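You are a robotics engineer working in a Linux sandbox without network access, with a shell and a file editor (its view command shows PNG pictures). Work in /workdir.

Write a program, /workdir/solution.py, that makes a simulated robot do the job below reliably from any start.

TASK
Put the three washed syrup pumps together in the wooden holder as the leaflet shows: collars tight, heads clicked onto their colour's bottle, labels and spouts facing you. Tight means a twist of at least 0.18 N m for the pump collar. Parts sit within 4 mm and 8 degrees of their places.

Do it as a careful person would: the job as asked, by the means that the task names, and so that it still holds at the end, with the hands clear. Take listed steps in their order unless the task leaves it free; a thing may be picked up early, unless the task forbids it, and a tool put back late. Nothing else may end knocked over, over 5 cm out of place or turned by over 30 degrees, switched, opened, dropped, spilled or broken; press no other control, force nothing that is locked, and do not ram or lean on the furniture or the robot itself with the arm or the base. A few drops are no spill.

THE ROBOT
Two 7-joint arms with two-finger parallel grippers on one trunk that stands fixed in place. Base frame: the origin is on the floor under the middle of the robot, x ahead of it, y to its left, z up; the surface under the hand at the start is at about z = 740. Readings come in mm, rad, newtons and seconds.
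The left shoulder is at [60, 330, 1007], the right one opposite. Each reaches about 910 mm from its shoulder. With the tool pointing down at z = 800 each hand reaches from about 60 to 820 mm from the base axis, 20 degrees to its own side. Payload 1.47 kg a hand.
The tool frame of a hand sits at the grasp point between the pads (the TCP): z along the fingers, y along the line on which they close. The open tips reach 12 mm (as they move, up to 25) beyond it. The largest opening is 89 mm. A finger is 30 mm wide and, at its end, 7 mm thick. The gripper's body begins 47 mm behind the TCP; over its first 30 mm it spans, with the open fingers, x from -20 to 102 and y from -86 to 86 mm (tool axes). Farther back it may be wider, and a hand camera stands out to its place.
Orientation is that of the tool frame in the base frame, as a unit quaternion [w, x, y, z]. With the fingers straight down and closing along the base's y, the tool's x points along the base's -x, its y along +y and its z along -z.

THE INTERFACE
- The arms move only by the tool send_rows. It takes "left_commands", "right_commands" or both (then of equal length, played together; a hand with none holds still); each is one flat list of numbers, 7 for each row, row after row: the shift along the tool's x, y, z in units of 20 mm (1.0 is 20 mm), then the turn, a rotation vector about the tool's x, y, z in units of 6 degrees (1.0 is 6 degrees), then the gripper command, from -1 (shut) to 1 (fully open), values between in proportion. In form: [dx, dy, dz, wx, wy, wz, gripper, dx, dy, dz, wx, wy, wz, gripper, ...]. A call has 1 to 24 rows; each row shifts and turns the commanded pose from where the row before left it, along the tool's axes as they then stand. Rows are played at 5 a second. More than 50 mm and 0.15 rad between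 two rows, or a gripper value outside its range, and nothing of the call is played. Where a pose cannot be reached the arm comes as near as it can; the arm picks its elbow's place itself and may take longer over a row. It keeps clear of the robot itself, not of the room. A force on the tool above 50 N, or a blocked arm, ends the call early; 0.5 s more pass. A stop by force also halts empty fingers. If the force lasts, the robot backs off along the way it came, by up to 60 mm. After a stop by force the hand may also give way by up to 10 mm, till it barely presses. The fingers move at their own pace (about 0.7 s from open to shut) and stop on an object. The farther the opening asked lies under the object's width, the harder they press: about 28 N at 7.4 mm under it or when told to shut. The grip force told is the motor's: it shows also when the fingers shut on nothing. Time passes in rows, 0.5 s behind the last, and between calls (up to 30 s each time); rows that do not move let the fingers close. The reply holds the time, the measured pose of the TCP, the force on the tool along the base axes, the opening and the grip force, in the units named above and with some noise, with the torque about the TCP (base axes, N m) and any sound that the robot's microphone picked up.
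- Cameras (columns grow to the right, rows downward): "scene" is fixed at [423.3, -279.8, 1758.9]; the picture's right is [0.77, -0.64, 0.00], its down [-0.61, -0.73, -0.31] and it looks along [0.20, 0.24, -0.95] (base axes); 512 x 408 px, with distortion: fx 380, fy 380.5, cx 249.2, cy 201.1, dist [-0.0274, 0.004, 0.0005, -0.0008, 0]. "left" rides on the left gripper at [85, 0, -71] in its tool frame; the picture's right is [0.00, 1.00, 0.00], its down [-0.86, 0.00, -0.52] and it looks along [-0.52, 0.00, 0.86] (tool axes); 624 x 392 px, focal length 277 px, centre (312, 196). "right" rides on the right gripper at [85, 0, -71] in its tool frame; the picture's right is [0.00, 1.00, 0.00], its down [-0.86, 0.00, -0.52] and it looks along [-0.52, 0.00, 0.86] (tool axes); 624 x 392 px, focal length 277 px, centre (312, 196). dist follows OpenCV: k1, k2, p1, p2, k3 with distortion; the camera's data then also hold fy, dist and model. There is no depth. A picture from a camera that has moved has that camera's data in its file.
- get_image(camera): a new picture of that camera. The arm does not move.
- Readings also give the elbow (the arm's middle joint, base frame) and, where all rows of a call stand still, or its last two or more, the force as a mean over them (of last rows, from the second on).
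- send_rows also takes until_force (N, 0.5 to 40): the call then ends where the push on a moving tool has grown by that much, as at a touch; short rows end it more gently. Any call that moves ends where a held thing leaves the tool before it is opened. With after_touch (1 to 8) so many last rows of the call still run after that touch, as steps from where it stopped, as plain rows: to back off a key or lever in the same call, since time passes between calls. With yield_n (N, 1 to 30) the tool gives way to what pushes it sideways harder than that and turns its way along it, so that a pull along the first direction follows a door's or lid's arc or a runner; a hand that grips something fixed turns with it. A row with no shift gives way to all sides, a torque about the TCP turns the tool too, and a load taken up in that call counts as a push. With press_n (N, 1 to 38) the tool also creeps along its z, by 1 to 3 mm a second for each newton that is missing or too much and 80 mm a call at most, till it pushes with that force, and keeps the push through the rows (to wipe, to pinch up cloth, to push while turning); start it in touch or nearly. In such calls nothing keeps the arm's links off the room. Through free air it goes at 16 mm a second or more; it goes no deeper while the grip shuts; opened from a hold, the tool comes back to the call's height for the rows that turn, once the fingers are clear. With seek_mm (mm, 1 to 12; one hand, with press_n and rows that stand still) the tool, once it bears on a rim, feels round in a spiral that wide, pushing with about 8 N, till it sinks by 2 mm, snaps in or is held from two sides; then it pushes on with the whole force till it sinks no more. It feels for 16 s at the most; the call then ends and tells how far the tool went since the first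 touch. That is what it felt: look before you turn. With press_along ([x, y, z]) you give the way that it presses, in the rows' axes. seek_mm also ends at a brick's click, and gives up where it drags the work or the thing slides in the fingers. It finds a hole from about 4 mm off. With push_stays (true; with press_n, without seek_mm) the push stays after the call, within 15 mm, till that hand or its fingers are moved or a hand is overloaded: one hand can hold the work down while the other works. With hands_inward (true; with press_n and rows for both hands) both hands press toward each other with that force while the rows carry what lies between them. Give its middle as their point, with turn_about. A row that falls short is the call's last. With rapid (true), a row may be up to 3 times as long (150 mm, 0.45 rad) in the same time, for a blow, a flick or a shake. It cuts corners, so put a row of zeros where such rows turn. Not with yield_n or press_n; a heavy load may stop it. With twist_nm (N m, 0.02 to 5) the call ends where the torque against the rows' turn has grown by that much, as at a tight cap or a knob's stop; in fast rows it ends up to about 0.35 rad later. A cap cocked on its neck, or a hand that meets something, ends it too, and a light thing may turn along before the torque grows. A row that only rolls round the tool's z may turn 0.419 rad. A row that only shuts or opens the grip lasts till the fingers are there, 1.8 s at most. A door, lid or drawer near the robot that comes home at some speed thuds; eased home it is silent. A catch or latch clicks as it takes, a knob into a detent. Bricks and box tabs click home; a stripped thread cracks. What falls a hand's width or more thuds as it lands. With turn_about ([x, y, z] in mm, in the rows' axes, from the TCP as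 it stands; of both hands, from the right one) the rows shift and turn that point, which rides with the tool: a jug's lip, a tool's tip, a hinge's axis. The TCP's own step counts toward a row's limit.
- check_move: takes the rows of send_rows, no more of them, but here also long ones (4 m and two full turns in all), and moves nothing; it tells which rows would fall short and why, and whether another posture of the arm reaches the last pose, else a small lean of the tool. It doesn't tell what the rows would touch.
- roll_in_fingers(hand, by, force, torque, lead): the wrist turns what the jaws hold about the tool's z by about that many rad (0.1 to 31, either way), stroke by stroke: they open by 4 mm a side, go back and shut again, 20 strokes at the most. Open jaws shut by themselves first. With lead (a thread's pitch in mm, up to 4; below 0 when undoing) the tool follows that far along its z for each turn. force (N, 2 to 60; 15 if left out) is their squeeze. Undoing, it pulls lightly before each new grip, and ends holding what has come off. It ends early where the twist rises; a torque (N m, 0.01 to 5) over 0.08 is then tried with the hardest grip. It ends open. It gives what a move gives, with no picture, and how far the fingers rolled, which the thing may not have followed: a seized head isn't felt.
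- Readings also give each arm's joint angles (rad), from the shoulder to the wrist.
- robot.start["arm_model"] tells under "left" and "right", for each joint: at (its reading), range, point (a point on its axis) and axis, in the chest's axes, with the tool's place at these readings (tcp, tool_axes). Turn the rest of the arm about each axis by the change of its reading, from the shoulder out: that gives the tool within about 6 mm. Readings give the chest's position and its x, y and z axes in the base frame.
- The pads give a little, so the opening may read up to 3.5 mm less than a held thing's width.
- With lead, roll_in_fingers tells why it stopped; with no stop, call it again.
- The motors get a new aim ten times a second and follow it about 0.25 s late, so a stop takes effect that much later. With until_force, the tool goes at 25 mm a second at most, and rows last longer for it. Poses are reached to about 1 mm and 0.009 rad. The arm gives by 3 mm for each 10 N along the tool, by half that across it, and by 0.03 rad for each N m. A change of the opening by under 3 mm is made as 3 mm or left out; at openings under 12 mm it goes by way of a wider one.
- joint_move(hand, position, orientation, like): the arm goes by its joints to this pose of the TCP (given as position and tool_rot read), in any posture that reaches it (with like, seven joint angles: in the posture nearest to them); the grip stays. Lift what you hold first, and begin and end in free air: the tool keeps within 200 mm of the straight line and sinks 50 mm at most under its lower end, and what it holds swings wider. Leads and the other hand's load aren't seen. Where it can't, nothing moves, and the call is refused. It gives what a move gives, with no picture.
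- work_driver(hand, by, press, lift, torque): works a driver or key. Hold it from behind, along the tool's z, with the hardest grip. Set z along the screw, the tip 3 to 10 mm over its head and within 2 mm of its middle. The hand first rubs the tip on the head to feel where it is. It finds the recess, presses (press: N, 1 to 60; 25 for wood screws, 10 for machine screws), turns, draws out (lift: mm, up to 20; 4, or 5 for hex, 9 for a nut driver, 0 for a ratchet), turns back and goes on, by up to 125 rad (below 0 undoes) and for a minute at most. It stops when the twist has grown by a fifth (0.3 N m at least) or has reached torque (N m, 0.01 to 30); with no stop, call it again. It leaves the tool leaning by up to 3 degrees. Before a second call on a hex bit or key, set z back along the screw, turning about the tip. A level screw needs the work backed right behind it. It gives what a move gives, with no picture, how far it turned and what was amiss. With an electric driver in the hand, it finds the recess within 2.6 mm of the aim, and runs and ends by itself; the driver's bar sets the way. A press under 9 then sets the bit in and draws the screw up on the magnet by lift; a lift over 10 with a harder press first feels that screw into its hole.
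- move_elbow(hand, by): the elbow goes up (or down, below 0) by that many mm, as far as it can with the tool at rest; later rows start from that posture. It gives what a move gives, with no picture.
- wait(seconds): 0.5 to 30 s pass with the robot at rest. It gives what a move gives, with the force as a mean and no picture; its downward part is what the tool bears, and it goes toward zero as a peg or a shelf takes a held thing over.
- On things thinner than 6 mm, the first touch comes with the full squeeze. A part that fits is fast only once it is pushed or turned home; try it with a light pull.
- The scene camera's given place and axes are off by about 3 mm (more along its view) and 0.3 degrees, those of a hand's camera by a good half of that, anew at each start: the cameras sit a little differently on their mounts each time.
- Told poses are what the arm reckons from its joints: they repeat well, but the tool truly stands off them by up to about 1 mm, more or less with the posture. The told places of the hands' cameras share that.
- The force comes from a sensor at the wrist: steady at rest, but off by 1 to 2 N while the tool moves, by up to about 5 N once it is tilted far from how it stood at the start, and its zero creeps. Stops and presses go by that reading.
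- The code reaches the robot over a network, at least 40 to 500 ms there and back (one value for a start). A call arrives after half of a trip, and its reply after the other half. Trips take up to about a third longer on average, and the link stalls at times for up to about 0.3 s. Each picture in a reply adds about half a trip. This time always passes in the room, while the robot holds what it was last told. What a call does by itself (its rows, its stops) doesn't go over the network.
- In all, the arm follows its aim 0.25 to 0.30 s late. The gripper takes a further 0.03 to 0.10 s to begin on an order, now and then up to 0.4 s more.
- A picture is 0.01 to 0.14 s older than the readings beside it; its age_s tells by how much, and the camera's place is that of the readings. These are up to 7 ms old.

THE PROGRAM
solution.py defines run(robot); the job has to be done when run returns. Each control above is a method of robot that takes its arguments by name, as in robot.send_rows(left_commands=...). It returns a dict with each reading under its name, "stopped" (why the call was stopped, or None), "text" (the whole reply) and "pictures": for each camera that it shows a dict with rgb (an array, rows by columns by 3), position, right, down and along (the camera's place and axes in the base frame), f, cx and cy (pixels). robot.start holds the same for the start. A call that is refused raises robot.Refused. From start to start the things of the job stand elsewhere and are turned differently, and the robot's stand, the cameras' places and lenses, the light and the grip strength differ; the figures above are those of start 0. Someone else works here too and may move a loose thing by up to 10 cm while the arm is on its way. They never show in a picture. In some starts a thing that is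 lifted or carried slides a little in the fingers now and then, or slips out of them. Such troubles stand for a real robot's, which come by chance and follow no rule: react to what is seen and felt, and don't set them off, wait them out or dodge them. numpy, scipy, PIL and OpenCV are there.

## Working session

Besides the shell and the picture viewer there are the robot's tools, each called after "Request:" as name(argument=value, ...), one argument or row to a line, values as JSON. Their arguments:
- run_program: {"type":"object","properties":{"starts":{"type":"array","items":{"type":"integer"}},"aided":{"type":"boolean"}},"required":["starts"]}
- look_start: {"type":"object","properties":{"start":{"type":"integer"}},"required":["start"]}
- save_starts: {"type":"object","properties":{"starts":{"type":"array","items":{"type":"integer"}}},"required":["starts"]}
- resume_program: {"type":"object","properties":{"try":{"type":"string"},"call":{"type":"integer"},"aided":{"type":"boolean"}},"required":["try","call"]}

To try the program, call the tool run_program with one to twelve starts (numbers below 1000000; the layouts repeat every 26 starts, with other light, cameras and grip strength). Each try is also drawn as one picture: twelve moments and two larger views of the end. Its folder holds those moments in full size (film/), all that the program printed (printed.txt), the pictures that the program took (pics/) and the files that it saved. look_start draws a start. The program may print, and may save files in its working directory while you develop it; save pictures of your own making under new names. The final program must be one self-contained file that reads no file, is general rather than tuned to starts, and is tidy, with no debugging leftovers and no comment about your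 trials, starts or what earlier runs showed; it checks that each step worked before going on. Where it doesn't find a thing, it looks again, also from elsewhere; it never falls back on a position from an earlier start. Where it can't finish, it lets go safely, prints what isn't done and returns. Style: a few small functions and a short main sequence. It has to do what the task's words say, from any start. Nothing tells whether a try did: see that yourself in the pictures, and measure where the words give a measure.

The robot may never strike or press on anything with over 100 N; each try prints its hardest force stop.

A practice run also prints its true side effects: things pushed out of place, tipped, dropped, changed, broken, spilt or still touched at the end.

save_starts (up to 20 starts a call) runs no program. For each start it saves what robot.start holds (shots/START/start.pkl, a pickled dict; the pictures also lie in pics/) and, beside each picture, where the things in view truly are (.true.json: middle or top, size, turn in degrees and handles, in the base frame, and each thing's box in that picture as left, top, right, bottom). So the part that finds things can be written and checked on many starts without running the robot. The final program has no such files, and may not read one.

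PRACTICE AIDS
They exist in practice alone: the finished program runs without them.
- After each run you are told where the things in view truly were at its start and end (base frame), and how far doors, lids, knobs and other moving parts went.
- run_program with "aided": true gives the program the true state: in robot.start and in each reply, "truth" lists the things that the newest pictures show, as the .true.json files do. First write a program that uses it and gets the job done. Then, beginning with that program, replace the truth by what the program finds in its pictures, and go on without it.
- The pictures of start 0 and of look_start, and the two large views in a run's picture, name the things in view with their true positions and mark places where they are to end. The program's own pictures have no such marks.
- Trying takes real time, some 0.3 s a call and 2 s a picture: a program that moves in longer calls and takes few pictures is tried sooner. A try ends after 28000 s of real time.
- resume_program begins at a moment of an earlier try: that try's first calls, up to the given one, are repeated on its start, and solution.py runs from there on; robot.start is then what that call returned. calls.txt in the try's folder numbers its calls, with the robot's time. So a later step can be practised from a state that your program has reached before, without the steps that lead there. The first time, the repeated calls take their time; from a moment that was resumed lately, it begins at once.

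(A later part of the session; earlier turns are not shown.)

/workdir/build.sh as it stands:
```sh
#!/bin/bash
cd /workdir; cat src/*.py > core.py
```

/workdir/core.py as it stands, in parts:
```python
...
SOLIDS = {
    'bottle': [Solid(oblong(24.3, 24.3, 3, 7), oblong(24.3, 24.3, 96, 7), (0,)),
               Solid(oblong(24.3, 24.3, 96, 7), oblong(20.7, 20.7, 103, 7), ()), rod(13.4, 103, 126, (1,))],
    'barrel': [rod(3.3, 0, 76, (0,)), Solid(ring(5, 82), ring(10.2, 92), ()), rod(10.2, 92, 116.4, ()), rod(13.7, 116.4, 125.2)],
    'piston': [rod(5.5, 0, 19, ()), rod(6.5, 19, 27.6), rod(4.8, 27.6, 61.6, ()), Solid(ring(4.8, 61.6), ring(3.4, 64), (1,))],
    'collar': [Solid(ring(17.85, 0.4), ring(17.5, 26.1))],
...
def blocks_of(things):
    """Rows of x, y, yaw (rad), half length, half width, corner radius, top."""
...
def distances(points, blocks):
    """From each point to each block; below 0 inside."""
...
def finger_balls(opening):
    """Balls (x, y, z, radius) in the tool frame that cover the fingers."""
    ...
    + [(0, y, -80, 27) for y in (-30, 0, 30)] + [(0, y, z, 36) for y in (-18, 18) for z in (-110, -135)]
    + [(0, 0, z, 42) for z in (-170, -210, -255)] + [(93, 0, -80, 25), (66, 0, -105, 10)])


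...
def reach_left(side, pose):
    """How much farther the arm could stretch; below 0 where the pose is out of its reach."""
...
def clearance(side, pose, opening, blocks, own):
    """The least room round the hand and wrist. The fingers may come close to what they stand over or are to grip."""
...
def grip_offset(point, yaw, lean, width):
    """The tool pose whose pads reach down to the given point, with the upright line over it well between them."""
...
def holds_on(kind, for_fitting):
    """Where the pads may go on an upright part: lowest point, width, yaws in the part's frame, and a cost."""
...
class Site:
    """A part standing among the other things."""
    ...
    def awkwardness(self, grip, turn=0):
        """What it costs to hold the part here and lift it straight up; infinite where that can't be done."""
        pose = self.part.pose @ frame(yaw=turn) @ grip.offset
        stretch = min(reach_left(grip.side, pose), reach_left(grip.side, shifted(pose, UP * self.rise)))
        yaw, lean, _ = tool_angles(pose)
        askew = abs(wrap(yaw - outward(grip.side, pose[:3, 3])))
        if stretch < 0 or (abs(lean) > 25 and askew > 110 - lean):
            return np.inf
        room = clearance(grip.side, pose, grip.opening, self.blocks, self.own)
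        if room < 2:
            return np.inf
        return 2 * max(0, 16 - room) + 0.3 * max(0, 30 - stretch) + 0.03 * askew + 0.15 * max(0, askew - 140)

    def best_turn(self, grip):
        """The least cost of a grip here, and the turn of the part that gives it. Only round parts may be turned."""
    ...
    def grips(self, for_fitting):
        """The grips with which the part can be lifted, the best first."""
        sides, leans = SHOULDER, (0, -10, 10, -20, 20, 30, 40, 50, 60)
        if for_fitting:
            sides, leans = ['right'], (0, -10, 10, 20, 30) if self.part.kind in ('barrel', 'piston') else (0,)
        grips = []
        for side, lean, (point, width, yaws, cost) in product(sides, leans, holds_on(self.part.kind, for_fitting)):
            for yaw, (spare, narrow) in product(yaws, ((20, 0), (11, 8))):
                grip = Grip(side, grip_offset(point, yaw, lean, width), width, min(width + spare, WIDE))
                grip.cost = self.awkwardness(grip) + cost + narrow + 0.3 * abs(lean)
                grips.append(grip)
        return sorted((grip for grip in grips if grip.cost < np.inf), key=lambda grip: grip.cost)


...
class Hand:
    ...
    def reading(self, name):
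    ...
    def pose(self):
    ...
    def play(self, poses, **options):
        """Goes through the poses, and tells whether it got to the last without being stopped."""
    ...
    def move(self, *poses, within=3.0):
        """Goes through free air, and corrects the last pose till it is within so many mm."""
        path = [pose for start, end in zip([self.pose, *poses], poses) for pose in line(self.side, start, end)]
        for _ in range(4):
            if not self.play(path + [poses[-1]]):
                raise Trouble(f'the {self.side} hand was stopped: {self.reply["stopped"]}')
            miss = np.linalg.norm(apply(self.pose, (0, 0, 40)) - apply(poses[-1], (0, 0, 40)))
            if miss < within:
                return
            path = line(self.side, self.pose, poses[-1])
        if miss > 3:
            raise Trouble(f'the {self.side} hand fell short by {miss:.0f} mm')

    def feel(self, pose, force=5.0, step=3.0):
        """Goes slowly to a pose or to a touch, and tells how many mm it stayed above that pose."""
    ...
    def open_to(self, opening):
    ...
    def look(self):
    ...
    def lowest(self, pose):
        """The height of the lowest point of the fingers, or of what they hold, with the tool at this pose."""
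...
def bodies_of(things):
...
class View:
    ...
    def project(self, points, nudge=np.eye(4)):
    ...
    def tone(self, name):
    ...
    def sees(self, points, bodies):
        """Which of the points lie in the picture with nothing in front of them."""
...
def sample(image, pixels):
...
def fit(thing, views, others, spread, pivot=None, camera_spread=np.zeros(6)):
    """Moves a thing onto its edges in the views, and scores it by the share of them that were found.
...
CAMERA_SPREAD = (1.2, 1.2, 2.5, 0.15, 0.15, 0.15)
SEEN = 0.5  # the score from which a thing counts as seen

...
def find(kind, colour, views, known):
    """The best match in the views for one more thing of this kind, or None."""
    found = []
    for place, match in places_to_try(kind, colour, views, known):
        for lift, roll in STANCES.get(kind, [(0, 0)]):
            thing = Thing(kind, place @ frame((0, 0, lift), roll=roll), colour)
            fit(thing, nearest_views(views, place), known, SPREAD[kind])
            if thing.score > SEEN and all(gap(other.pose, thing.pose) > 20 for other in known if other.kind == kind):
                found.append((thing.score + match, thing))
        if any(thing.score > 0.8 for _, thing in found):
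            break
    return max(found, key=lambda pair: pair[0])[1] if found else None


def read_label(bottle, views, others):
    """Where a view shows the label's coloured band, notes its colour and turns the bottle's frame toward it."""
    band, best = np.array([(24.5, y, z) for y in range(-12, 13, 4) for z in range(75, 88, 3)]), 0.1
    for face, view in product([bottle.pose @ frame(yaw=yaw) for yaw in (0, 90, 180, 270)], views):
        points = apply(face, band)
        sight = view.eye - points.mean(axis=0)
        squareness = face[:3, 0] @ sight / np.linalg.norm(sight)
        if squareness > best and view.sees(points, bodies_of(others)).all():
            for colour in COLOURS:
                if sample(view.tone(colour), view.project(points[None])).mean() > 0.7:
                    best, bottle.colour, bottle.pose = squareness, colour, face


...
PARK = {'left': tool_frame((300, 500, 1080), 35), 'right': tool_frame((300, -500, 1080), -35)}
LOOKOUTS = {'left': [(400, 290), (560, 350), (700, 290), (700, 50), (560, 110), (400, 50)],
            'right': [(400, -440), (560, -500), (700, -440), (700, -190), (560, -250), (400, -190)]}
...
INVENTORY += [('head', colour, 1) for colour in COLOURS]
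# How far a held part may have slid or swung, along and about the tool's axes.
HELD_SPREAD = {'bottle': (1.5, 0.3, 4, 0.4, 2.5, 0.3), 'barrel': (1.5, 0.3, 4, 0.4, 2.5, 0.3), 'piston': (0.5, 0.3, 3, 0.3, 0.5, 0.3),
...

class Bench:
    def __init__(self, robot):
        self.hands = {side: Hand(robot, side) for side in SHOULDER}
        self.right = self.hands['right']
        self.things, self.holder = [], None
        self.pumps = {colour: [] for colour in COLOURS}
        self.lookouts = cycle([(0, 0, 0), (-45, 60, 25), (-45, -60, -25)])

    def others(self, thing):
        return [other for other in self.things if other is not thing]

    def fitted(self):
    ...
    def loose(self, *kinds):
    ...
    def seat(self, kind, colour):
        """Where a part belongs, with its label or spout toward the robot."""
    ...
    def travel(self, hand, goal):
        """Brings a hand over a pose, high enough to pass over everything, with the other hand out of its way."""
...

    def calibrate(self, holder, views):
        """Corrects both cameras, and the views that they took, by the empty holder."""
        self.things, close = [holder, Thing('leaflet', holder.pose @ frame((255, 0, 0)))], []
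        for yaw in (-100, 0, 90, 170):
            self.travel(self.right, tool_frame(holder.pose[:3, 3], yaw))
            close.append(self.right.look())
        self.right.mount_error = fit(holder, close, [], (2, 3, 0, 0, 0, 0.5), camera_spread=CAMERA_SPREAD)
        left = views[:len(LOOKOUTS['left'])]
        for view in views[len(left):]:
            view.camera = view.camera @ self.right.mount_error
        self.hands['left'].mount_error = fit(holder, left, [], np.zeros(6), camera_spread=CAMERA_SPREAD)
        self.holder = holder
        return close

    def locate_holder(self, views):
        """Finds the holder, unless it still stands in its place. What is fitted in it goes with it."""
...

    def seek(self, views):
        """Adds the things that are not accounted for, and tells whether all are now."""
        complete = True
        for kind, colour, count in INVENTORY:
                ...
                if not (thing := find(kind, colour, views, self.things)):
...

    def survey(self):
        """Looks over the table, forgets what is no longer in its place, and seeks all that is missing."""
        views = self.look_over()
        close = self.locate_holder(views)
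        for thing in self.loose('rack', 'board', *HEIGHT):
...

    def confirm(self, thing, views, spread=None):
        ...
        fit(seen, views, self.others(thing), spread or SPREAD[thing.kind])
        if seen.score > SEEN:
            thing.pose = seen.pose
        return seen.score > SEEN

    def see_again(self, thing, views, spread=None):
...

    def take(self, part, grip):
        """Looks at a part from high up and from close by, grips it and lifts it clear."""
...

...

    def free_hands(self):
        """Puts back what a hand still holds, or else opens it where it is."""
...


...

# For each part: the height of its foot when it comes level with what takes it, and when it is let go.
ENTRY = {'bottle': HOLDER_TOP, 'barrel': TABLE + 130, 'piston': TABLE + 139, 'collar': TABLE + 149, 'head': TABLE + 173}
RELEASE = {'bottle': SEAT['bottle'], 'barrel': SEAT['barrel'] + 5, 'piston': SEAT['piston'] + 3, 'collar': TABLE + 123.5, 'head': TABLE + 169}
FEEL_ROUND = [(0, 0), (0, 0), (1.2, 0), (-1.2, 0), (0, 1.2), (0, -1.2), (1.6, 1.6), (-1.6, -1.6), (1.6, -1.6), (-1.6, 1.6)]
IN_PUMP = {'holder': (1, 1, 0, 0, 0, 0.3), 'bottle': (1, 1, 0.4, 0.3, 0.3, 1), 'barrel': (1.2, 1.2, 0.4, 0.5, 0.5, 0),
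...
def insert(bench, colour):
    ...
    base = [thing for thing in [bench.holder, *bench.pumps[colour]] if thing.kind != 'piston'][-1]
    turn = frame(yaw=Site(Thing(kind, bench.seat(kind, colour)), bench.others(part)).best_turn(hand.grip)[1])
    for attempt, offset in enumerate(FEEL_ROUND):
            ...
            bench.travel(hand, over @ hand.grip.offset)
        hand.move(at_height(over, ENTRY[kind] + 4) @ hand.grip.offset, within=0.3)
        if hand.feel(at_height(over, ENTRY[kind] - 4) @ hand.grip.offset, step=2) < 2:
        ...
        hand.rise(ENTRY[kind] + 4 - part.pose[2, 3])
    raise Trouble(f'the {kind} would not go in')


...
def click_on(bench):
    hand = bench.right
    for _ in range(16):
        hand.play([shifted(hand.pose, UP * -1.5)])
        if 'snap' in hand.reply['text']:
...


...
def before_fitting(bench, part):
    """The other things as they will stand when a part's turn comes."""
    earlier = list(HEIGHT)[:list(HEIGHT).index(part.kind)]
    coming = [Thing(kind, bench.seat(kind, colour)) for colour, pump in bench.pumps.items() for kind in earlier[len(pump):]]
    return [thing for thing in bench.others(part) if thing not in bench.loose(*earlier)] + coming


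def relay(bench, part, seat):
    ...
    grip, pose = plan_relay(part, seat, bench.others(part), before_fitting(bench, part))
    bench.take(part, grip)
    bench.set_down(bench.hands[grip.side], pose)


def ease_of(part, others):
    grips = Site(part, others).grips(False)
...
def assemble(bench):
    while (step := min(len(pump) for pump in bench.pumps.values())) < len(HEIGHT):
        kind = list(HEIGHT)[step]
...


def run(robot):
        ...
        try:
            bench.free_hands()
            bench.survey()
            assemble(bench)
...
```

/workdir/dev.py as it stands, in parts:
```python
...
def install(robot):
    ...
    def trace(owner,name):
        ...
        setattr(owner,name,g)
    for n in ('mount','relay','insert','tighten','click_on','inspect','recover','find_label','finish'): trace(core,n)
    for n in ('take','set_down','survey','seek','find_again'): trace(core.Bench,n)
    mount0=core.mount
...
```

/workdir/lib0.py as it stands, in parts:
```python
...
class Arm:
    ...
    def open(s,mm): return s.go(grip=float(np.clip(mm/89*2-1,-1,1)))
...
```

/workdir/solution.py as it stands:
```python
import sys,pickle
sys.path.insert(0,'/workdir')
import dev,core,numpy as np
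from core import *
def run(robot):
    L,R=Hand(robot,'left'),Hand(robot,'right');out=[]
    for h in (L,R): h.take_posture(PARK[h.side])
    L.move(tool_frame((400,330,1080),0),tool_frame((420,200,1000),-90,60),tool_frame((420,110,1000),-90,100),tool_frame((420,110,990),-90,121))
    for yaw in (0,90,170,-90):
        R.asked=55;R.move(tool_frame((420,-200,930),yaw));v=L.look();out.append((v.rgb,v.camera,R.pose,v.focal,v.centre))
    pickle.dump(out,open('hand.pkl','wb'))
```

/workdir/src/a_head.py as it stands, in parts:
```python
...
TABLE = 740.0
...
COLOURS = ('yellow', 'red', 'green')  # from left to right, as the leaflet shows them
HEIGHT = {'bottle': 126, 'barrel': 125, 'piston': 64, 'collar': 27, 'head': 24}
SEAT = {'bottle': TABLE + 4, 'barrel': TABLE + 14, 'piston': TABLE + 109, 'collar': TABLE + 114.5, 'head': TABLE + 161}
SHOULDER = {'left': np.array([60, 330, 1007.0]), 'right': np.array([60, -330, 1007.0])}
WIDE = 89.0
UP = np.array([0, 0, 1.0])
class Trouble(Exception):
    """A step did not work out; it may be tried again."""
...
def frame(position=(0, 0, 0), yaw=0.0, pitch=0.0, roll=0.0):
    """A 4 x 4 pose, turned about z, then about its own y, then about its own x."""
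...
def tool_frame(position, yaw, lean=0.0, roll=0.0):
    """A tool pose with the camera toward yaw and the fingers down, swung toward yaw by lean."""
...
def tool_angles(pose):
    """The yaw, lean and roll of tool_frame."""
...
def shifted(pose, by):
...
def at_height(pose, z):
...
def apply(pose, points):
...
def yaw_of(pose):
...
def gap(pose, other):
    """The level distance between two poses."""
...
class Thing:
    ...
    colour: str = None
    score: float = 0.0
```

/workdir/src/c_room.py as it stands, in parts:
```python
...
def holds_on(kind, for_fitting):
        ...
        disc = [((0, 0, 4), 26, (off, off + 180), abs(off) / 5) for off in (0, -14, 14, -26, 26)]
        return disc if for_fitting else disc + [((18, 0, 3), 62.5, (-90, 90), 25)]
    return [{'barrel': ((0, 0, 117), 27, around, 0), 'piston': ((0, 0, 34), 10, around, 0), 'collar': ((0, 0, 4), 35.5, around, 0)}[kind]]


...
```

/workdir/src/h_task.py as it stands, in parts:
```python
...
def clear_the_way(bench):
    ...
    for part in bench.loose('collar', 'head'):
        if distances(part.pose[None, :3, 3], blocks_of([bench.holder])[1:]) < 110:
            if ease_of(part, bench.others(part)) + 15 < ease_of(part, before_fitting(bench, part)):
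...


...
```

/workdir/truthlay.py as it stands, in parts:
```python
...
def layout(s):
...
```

```bash
cd /workdir && python3 - <<'EOF'
def sub(f,a,b):
    s=open(f).read();assert a in s,(f,a);open(f,'w').write(s.replace(a,b))
sub('src/a_head.py',"    score: float = 0.0\n","    score: float = 0.0\n    tried: list = field(default_factory=list)  # the grips with which it did not get to its place\n")
sub('src/c_room.py',"+ [(93, 0, -80, 25), (66, 0, -105, 10)])","+ [(93, 0, -80, 25), (66, 0, -105, 10)]\n    + [(-51, y, z, 9) for y in (-11, 0, 11) for z in (-89, -102, -116)] + [(-37, 0, -94, 14), (0, -46, -172, 14)])")
sub('src/c_room.py',"                grip.cost = self.awkwardness(grip) + cost + narrow + 0.3 * abs(lean)\n",
"""                failed = sum(np.trace(grip.offset[:3, :3].T @ tried.offset[:3, :3]) > 2.8 for tried in self.part.tried)
                grip.cost = self.awkwardness(grip) + cost + narrow + 0.3 * abs(lean) + 12 * failed
""")
sub('src/c_room.py',"        if room < 2:","        if room < 3:")
sub('src/f_find.py',"SEEN = 0.5  # the score from which a thing counts as seen","FOUND, CONFIRMED = 0.5, 0.38  # the scores from which a thing counts as seen: anywhere, and where it was expected")
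sub('src/f_find.py',"thing.score > SEEN","thing.score > FOUND")
sub('src/f_find.py',"def read_label(",'''def has_gone(thing, view, others):
    """Whether the view shows bare table where a thing should be."""
    solid = max(SOLIDS[thing.kind], key=lambda solid: np.ptp(solid.corners[:, 1]))
    points = apply(thing.pose, (solid.corners + solid.middle) / 2)
    return view.sees(points, bodies_of(others)).all() and sample(view.tone('table'), view.project(points[None])).mean() > 0.9


def read_label(''')
g='src/g_bench.py'
s=open(g).read()
a=s.index("# How far a held part");b=s.index("\n\nclass Bench")
s=s[:a]+s[b:]
a=s.index("    def calibrate(");b=s.index("    def seek(")
s=s[:a]+'''    def calibrate(self, views):
        """Finds the empty holder, and corrects by it both cameras and the views that they took."""
        if not (holder := find('holder', None, views, [])):
            raise Trouble('the holder is not to be seen')
        self.things, close = [holder, Thing('leaflet', holder.pose @ frame((255, 0, 0)))], []
        for yaw in (-100, 0, 90, 170):
            self.travel(self.right, tool_frame(holder.pose[:3, 3], yaw))
            close.append(self.right.look())
        self.right.mount_error = fit(holder, close, [], (2, 3, 0, 0, 0, 0.5), camera_spread=CAMERA_SPREAD)
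        left = views[:len(LOOKOUTS['left'])]
        for view in views[len(left):]:
            view.camera = view.camera @ self.right.mount_error
        self.hands['left'].mount_error = fit(holder, left, [], np.zeros(6), camera_spread=CAMERA_SPREAD)
        self.holder = holder
        return close

'''+s[b:]
s=s.replace("close = self.locate_holder(views)","close = [] if self.holder else self.calibrate(views)")
s=s.replace("""        if seen.score > SEEN:
            thing.pose = seen.pose
        return seen.score > SEEN
""","""        if seen.score > CONFIRMED:
            thing.pose = seen.pose
        return seen.score > CONFIRMED
""")
a=s.index("    def take(");b=s.index("    def free_hands(")
s=s[:a]+'''    def check_around(self, view):
        for thing in self.loose('bottle', 'collar', 'head'):
            if gap(thing.pose, view.camera) < 300 and has_gone(thing, view, self.others(thing)):
                raise Trouble(f'a {thing.kind} has been moved')

    def take(self, part, grip):
        """Looks at a part from high up and from close by, and grips it."""
        hand = self.hands[grip.side]
        hand.asked, hand.grip = WIDE, grip
        part.tried.append(grip)
        self.travel(hand, part.pose @ grip.offset)
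        far = hand.look()
        self.check_around(far)
        self.see_again(part, [far])
        above = UP * (part.pose[2, 3] + HEIGHT[part.kind] + 10 - hand.lowest(part.pose @ grip.offset))
        hand.asked = grip.opening
        if hand.pose[2, 3] > shifted(part.pose @ grip.offset, above)[2, 3] + 15:
            hand.move(shifted(part.pose @ grip.offset, above))
            near = hand.look()
            self.see_again(part, [near])
            self.see_again(part, [far, near])
        goal = part.pose @ grip.offset
        hand.move(shifted(goal, above), within=0.6)
        if hand.feel(goal, step=5) > 3:
            raise Trouble(f'the fingers met something on their way to the {part.kind}')
        hand.open_to(0)
        if abs(hand.reading('opening') - grip.width) > 4:
            raise Trouble(f'the fingers missed the {part.kind}')
        hand.part, hand.origin = part, part.pose
        part.pose = shifted(part.pose, goal[:3, 1] * (goal[:3, 1] @ (hand.pose - goal)[:3, 3]))
        grip.offset = np.linalg.inv(part.pose) @ hand.pose

    def see_held(self, hand, view):
        """Corrects the grip by how the held part shows, since it may have slid or swung in the fingers."""
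        part, level = hand.part, frame(apply(hand.pose, (0, 0, 12)), tool_angles(hand.pose)[0])
        swing = {'piston': 0.5, 'head': 2.5}.get(part.kind, 1)
        seen = Thing(part.kind, part.pose, part.colour)
        fit(seen, [view], [], (0.5, 0.3, 5, 0.3, swing, 3 if part.kind == 'head' else 0.3), pivot=level)
        if seen.score > FOUND:
            part.pose, hand.grip.offset = seen.pose, np.linalg.inv(seen.pose) @ hand.pose

    def set_down(self, hand, pose):
        part = hand.part
        self.travel(hand, pose @ hand.grip.offset)
        self.see_held(hand, hand.look())
        hand.move(at_height(pose @ hand.grip.offset, hand.pose[2, 3]), within=0.6)
        if hand.feel(shifted(pose @ hand.grip.offset, UP * -4), force=4, step=5) > 20:
            raise Trouble(f'something is in the way of the {part.kind}')
        hand.let_go()
        part.pose = at_height(part.pose, pose[2, 3])

'''+s[b:]
open(g,'w').write(s)
h='src/h_task.py'
s=open(h).read()
a=s.index("# For each part: the height");b=s.index("FEEL_ROUND =")
s=s[:a]+'''# For each part, the heights of its foot: level with what takes it, far enough in to be let go, and at best.
DEPTHS = {kind: TABLE + np.array(heights) for kind, heights in {
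    'bottle': (35.5, 22, 4), 'barrel': (130, 48, 21), 'piston': (139, 124, 112), 'collar': (149, 127, 123.5), 'head': (173, 172, 169)}.items()}
'''+s[b:]
s=s.replace("    turn = frame(yaw=Site(Thing(kind,","    entry, inside, deepest = DEPTHS[kind]\n    turn = frame(yaw=Site(Thing(kind,")
a=s.index("        hand.move(at_height(over, ENTRY");b=s.index("    raise Trouble(f'the {kind} would not go in')")
s=s[:a]+'''        hand.move(at_height(over, entry + (30 if kind == 'collar' else 12)) @ hand.grip.offset, within=0.4)
        if hand.feel(at_height(over, entry - 4) @ hand.grip.offset, step=4) < 2:
            hand.feel(at_height(over, deepest) @ hand.grip.offset, force=3, step=3)
        if part.pose[2, 3] < inside:
            return
        hand.rise(entry + 8 - part.pose[2, 3])
'''+s[b:]
s=s.replace("""    for _ in range(16):
        hand.play([shifted(hand.pose, UP * -1.5)])""","""    for _ in range(24):
        hand.play([shifted(hand.pose, UP * -2)])""")
s=s.replace("seen.score > SEEN","seen.score > CONFIRMED")
s=s.replace("""    earlier = list(HEIGHT)[:list(HEIGHT).index(part.kind)]
    coming = [Thing(kind, bench.seat(kind, colour)) for colour, pump in bench.pumps.items() for kind in earlier[len(pump):]]
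    return [thing for thing in bench.others(part) if thing not in bench.loose(*earlier)] + coming
""","""    step = KINDS.index(part.kind)
    coming = [Thing(kind, bench.seat(kind, colour)) for colour, pump in bench.pumps.items()
              for kind in KINDS[len(pump):step + (part.kind == 'head' and colour != part.colour)]]
    return [thing for thing in bench.others(part) if thing not in bench.loose(*KINDS[:step])] + coming
""")
s=s.replace("""    bench.take(part, grip)
    bench.set_down(bench.hands[grip.side], pose)
""","""    bench.take(part, grip)
    bench.hands[grip.side].rise(30)
    bench.set_down(bench.hands[grip.side], pose)
    part.tried.clear()
""")
s=s.replace("""    bench.take(part, grip)
    insert(""","""    bench.take(part, grip)
    bench.right.rise(30)
    insert(""")
s=s.replace("list(HEIGHT)","KINDS").replace("len(HEIGHT)","len(KINDS)")
a=s.index("    for _ in range(4):\n        try:");b=s.index("    bench.free_hands()\n    bench.travel(bench.right, PARK")
s=s[:a]+'''    setbacks = []
    while setbacks.count(len(bench.fitted())) < 4:
        try:
            bench.free_hands()
            bench.survey()
            assemble(bench)
            break
        except (Trouble, robot.Refused) as trouble:
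            print(f'Setback: {trouble}.')
            setbacks.append(len(bench.fitted()))
'''+s[b:]
open(h,'w').write(s)
sub('src/a_head.py',"HEIGHT = {","KINDS = ('bottle', 'barrel', 'piston', 'collar', 'head')  # in the order in which they are fitted\nHEIGHT = {")
sub('dev.py',"'find_label','finish')","'finish')")
sub('dev.py',"'survey','seek','find_again'","'survey'")
EOF
./build.sh; cat > t_plan.py <<'EOF'
"""Planner check without the robot: parts are teleported."""
import sys,time,numpy as np,core,truthlay
from core import *
np.set_printoptions(precision=0,suppress=True)
class FakeHand:
    def __init__(s,side): s.side=side;s.part=None
    def rise(s,by): pass
    def let_go(s): s.part=None
class Fake(Bench):
    def __init__(s,T):
        s.things=T;s.holder=[t for t in T if t.kind=='holder'][0];s.pumps={c:[] for c in COLOURS};s.hands={k:FakeHand(k) for k in SHOULDER};s.right=s.hands['right'];s.log=[];s.bare=None
    def take(s,part,grip):
        h=s.hands[grip.side];h.part,h.grip=part,grip;P=part.pose@grip.offset;site=Site(part,s.others(part))
        room=clearance(grip.side,P,grip.opening,site.blocks,site.own);s.last=f'{part.kind[:3]}{(part.colour or " ")[0]}:{grip.side[0]} c{grip.cost:.0f} l{tool_angles(P)[1]:.0f} w{grip.width:.0f} r{room:.0f}'
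        if grip.cost>30 or room<7: s.log.append(s.last)
    def set_down(s,hand,pose): hand.part.pose=pose;hand.part=None;s.relays+=1
def insert(b,colour):
    p=b.right.part;seat=b.seat(p.kind,colour);c,t=Site(Thing(p.kind,seat),b.others(p)).best_turn(b.right.grip);assert c<np.inf;p.pose=seat
core.insert=insert
for n in ('click_on','tighten','inspect','find_label'): setattr(core,n,lambda *a:None)
def shuffle(T,rng):
    for _ in range(300):
        t=rng.choice([t for t in T if t.kind in('bottle','collar','head') and t.pose[2,3]<745]);a=rng.uniform(0,7);P=shifted(t.pose,rng.uniform(30,100)*np.array([np.cos(a),np.sin(a),0]))@frame(yaw=rng.uniform(-30,30))
        pts=apply(P,np.vstack([s.corners for s in SOLIDS[t.kind]]));pts[:,2]=741
        if distances(pts,blocks_of([o for o in T if o is not t])[1:]).min()>15 and 320<P[0,3]<850: t.pose=P;return
if __name__=='__main__':
  for s in range(int(sys.argv[1]),int(sys.argv[2]),2):
    T=truthlay.layout(s);rng=np.random.default_rng(s)
    if s>=26:
        for _ in range(2): shuffle(T,rng)
    b=Fake(T);b.relays=0;t0=time.time()
    try: assemble(b);r='ok'
    except Trouble as e: r=f'FAIL {e} '+str([(t.kind,t.pose[:2,3]-b.holder.pose[:2,3],round(yaw_of(t.pose))) for t in b.loose(*KINDS)][-3:])
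    print(s,r,b.relays,f'{time.time()-t0:.0f}s',' | '.join(b.log),flush=True)
EOF
export OMP_NUM_THREADS=1 OPENBLAS_NUM_THREADS=1; (python3 t_plan.py 0 26 > v/p0.txt 2>&1 &  python3 t_plan.py 1 26 > v/p1.txt 2>&1; wait); sort -n v/p0.txt v/p1.txt | cut -c1-220
```

```text
0 ok 7 22s 
1 ok 7 22s 
2 ok 4 21s heag:l c42 l40 w26 r4
3 ok 6 22s 
4 ok 6 24s hear:l c32 l-10 w62 r14
5 ok 6 22s 
6 ok 7 19s 
7 ok 7 24s col :r c47 l20 w36 r4
8 ok 9 19s heag:l c58 l50 w62 r7
9 FAIL there is no way to take the head [('head', array([-60.,  12.]), -144)] 6 23s 
10 ok 4 17s heay:r c25 l-0 w26 r7
11 ok 4 19s 
12 ok 6 16s 
13 ok 6 18s 
14 ok 6 14s hear:r c30 l-0 w62 r13
15 ok 4 20s 
16 ok 5 14s 
17 ok 8 17s hear:l c28 l-10 w26 r7 | heay:l c37 l-16 w26 r4
18 ok 6 21s heag:r c31 l-0 w26 r4
19 ok 5 23s heag:r c29 l-0 w26 r4
20 ok 6 22s 
21 ok 5 21s 
22 FAIL there is no way to take the head [('head', array([122., -61.]), 127)] 6 25s 
23 FAIL there is no way to take the head [('head', array([229.,  73.]), 101)] 6 20s heag:l c53 l50 w26 r3
24 ok 7 22s 
25 ok 2 17s 
```

```bash
cd /workdir && export OMP_NUM_THREADS=1 OPENBLAS_NUM_THREADS=1; cat > t_why.py <<'EOF'
from t_plan import *
s=int(sys.argv[1]);T=truthlay.layout(s);H=[t for t in T if t.kind=='holder'][0]
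print('holder',H.pose[:2,3],[(t.kind[:3],t.pose[:2,3]-H.pose[:2,3],round(yaw_of(t.pose))) for t in T if t.kind in('head','stand','board','leaflet')])
part=min([t for t in T if t.kind=='head'],key=lambda t:np.linalg.norm(t.pose[:2,3]-H.pose[:2,3]-[float(x) for x in sys.argv[2:4]]))
O=[t for t in T if t is not part and t.kind!='bottle'];site=Site(part,O);out=[]
for side,lean,(point,width,yaws,cost) in product(SHOULDER,range(-20,61,10),holds_on('head',False)):
    for yaw in yaws:
        P=part.pose@grip_offset(point,yaw,lean,width);op=min(width+11,WIDE)
        fb=finger_balls(op);df=distances(apply(P,fb[:,:3]),site.blocks[1:])-fb[:,3:];db=distances(apply(P,BODY_BALLS[:,:3]),site.blocks)-BODY_BALLS[:,3:]
        out.append((clearance(side,P,op,site.blocks,site.own),side,lean,round(tool_angles(P)[0]),width,'reach',round(reach_left(side,P)),round(reach_left(side,shifted(P,UP*site.rise))),'fing',round(df.min()),'body',round(db.min()),BODY_BALLS[np.argmin(db.min(1))]))
for o in sorted([o for o in out if o[6]>0],key=lambda o:-o[0])[:5]: print(round(o[0],1),*o[1:])
EOF
python3 t_why.py 9 -60 12; python3 t_why.py 23 229 73; python3 t_why.py 8 200 0
```

```text
holder [ 550. -150.] [('hea', array([-60.,  12.]), -144), ('hea', array([-151.,  172.]), -5), ('hea', array([-121.,   87.]), 33), ('boa', array([-92., 253.]), -113), ('sta', array([ 162., -167.]), 111), ('lea', array([255.,   0.]), 0)]
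2.2 left 0 -170 26 reach 86 62 fing 2 body 39 [-11 -44 -57  11]
2.2 right 0 -170 26 reach 252 218 fing 2 body 39 [-11 -44 -57  11]
2.2 left 0 10 26 reach 86 62 fing 2 body 39 [ 11  44 -57  11]
2.2 right 0 10 26 reach 252 218 fing 2 body 39 [ 11  44 -57  11]
1.5 left -10 -170 26 reach 109 86 fing 2 body 44 [-11 -44 -57  11]
holder [ 600. -200.] [('hea', array([229.,  73.]), 101), ('hea', array([149., 222.]), 117), ('hea', array([-72.,  66.]), -74), ('boa', array([-20., 280.]), -90), ('sta', array([125., -93.]), 106), ('lea', array([255.,   0.]), 0)]
4.1 right 50 11 62.5 reach 73 90 fing 4 body 9 [-51  11 -89   9]
2.6 right 40 11 62.5 reach 59 64 fing 3 body 9 [ 93   0 -80  25]
-12.2 right 30 11 62.5 reach 36 32 fing 3 body -12 [ 93   0 -80  25]
-13.1 right 60 11 62.5 reach 76 105 fing 6 body -7 [-51  11 -89   9]
-31.9 right 20 11 62.5 reach 4 -7 fing 3 body -32 [ 93   0 -80  25]
holder [550. -50.] [('hea', array([132.,  34.]), 101), ('hea', array([ 81., 370.]), 17), ('hea', array([232., 169.]), 89), ('boa', array([-20., 280.]), -90), ('sta', array([ 150., -157.]), 92), ('lea', array([255.,   0.]), 0)]
56.5 left -10 75 26 reach 19 -1 fing 56 body 61 [-51  11 -89   9]
53.8 left -10 87 26 reach 28 8 fing 54 body 60 [ 11 -44 -57  11]
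53.8 right -10 87 26 reach 1 -21 fing 54 body 60 [ 11 -44 -57  11]
52.7 left -10 101 26 reach 37 17 fing 53 body 57 [ 11 -44 -57  11]
52.7 right -10 101 26 reach 11 -10 fing 53 body 57 [ 11 -44 -57  11]
```

```bash
cd /workdir && python3 - <<'EOF'
def sub(f,a,b):
    s=open(f).read();assert a in s,(f,a);open(f,'w').write(s.replace(a,b))
sub('src/c_room.py',"disc + [((18, 0, 3), 62.5, (-90, 90), 25)]","disc + [((35, 0, 9), 6.2, (0, 180), 12), ((18, 0, 3), 62.5, (-90, 90), 25)]")
sub('src/h_task.py',"[1:]) < 110:","[1:]) < 220:")
EOF
./build.sh; printf "import sys\nsys.path.insert(0,'/workdir')\nfrom dev import run\n" > solution.py; cp solution.py sol_dev.py
export OMP_NUM_THREADS=1 OPENBLAS_NUM_THREADS=1; (python3 t_plan.py 0 26 > v/p0.txt 2>&1 &  python3 t_plan.py 1 26 > v/p1.txt 2>&1; wait); sort -n v/p0.txt v/p1.txt | grep "FAIL\|:" | cut -c1-220
```

```text
2 ok 4 26s heag:l c42 l40 w26 r4
8 ok 9 25s heag:l c58 l50 w62 r7
17 ok 8 22s hear:l c28 l-10 w26 r7 | heay:l c37 l-16 w26 r4
22 FAIL there is no way to take the head [('head', array([122., -61.]), 127)] 6 26s 
23 ok 7 27s heay:r c61 l50 w62 r5 | heag:l c53 l50 w26 r3
```

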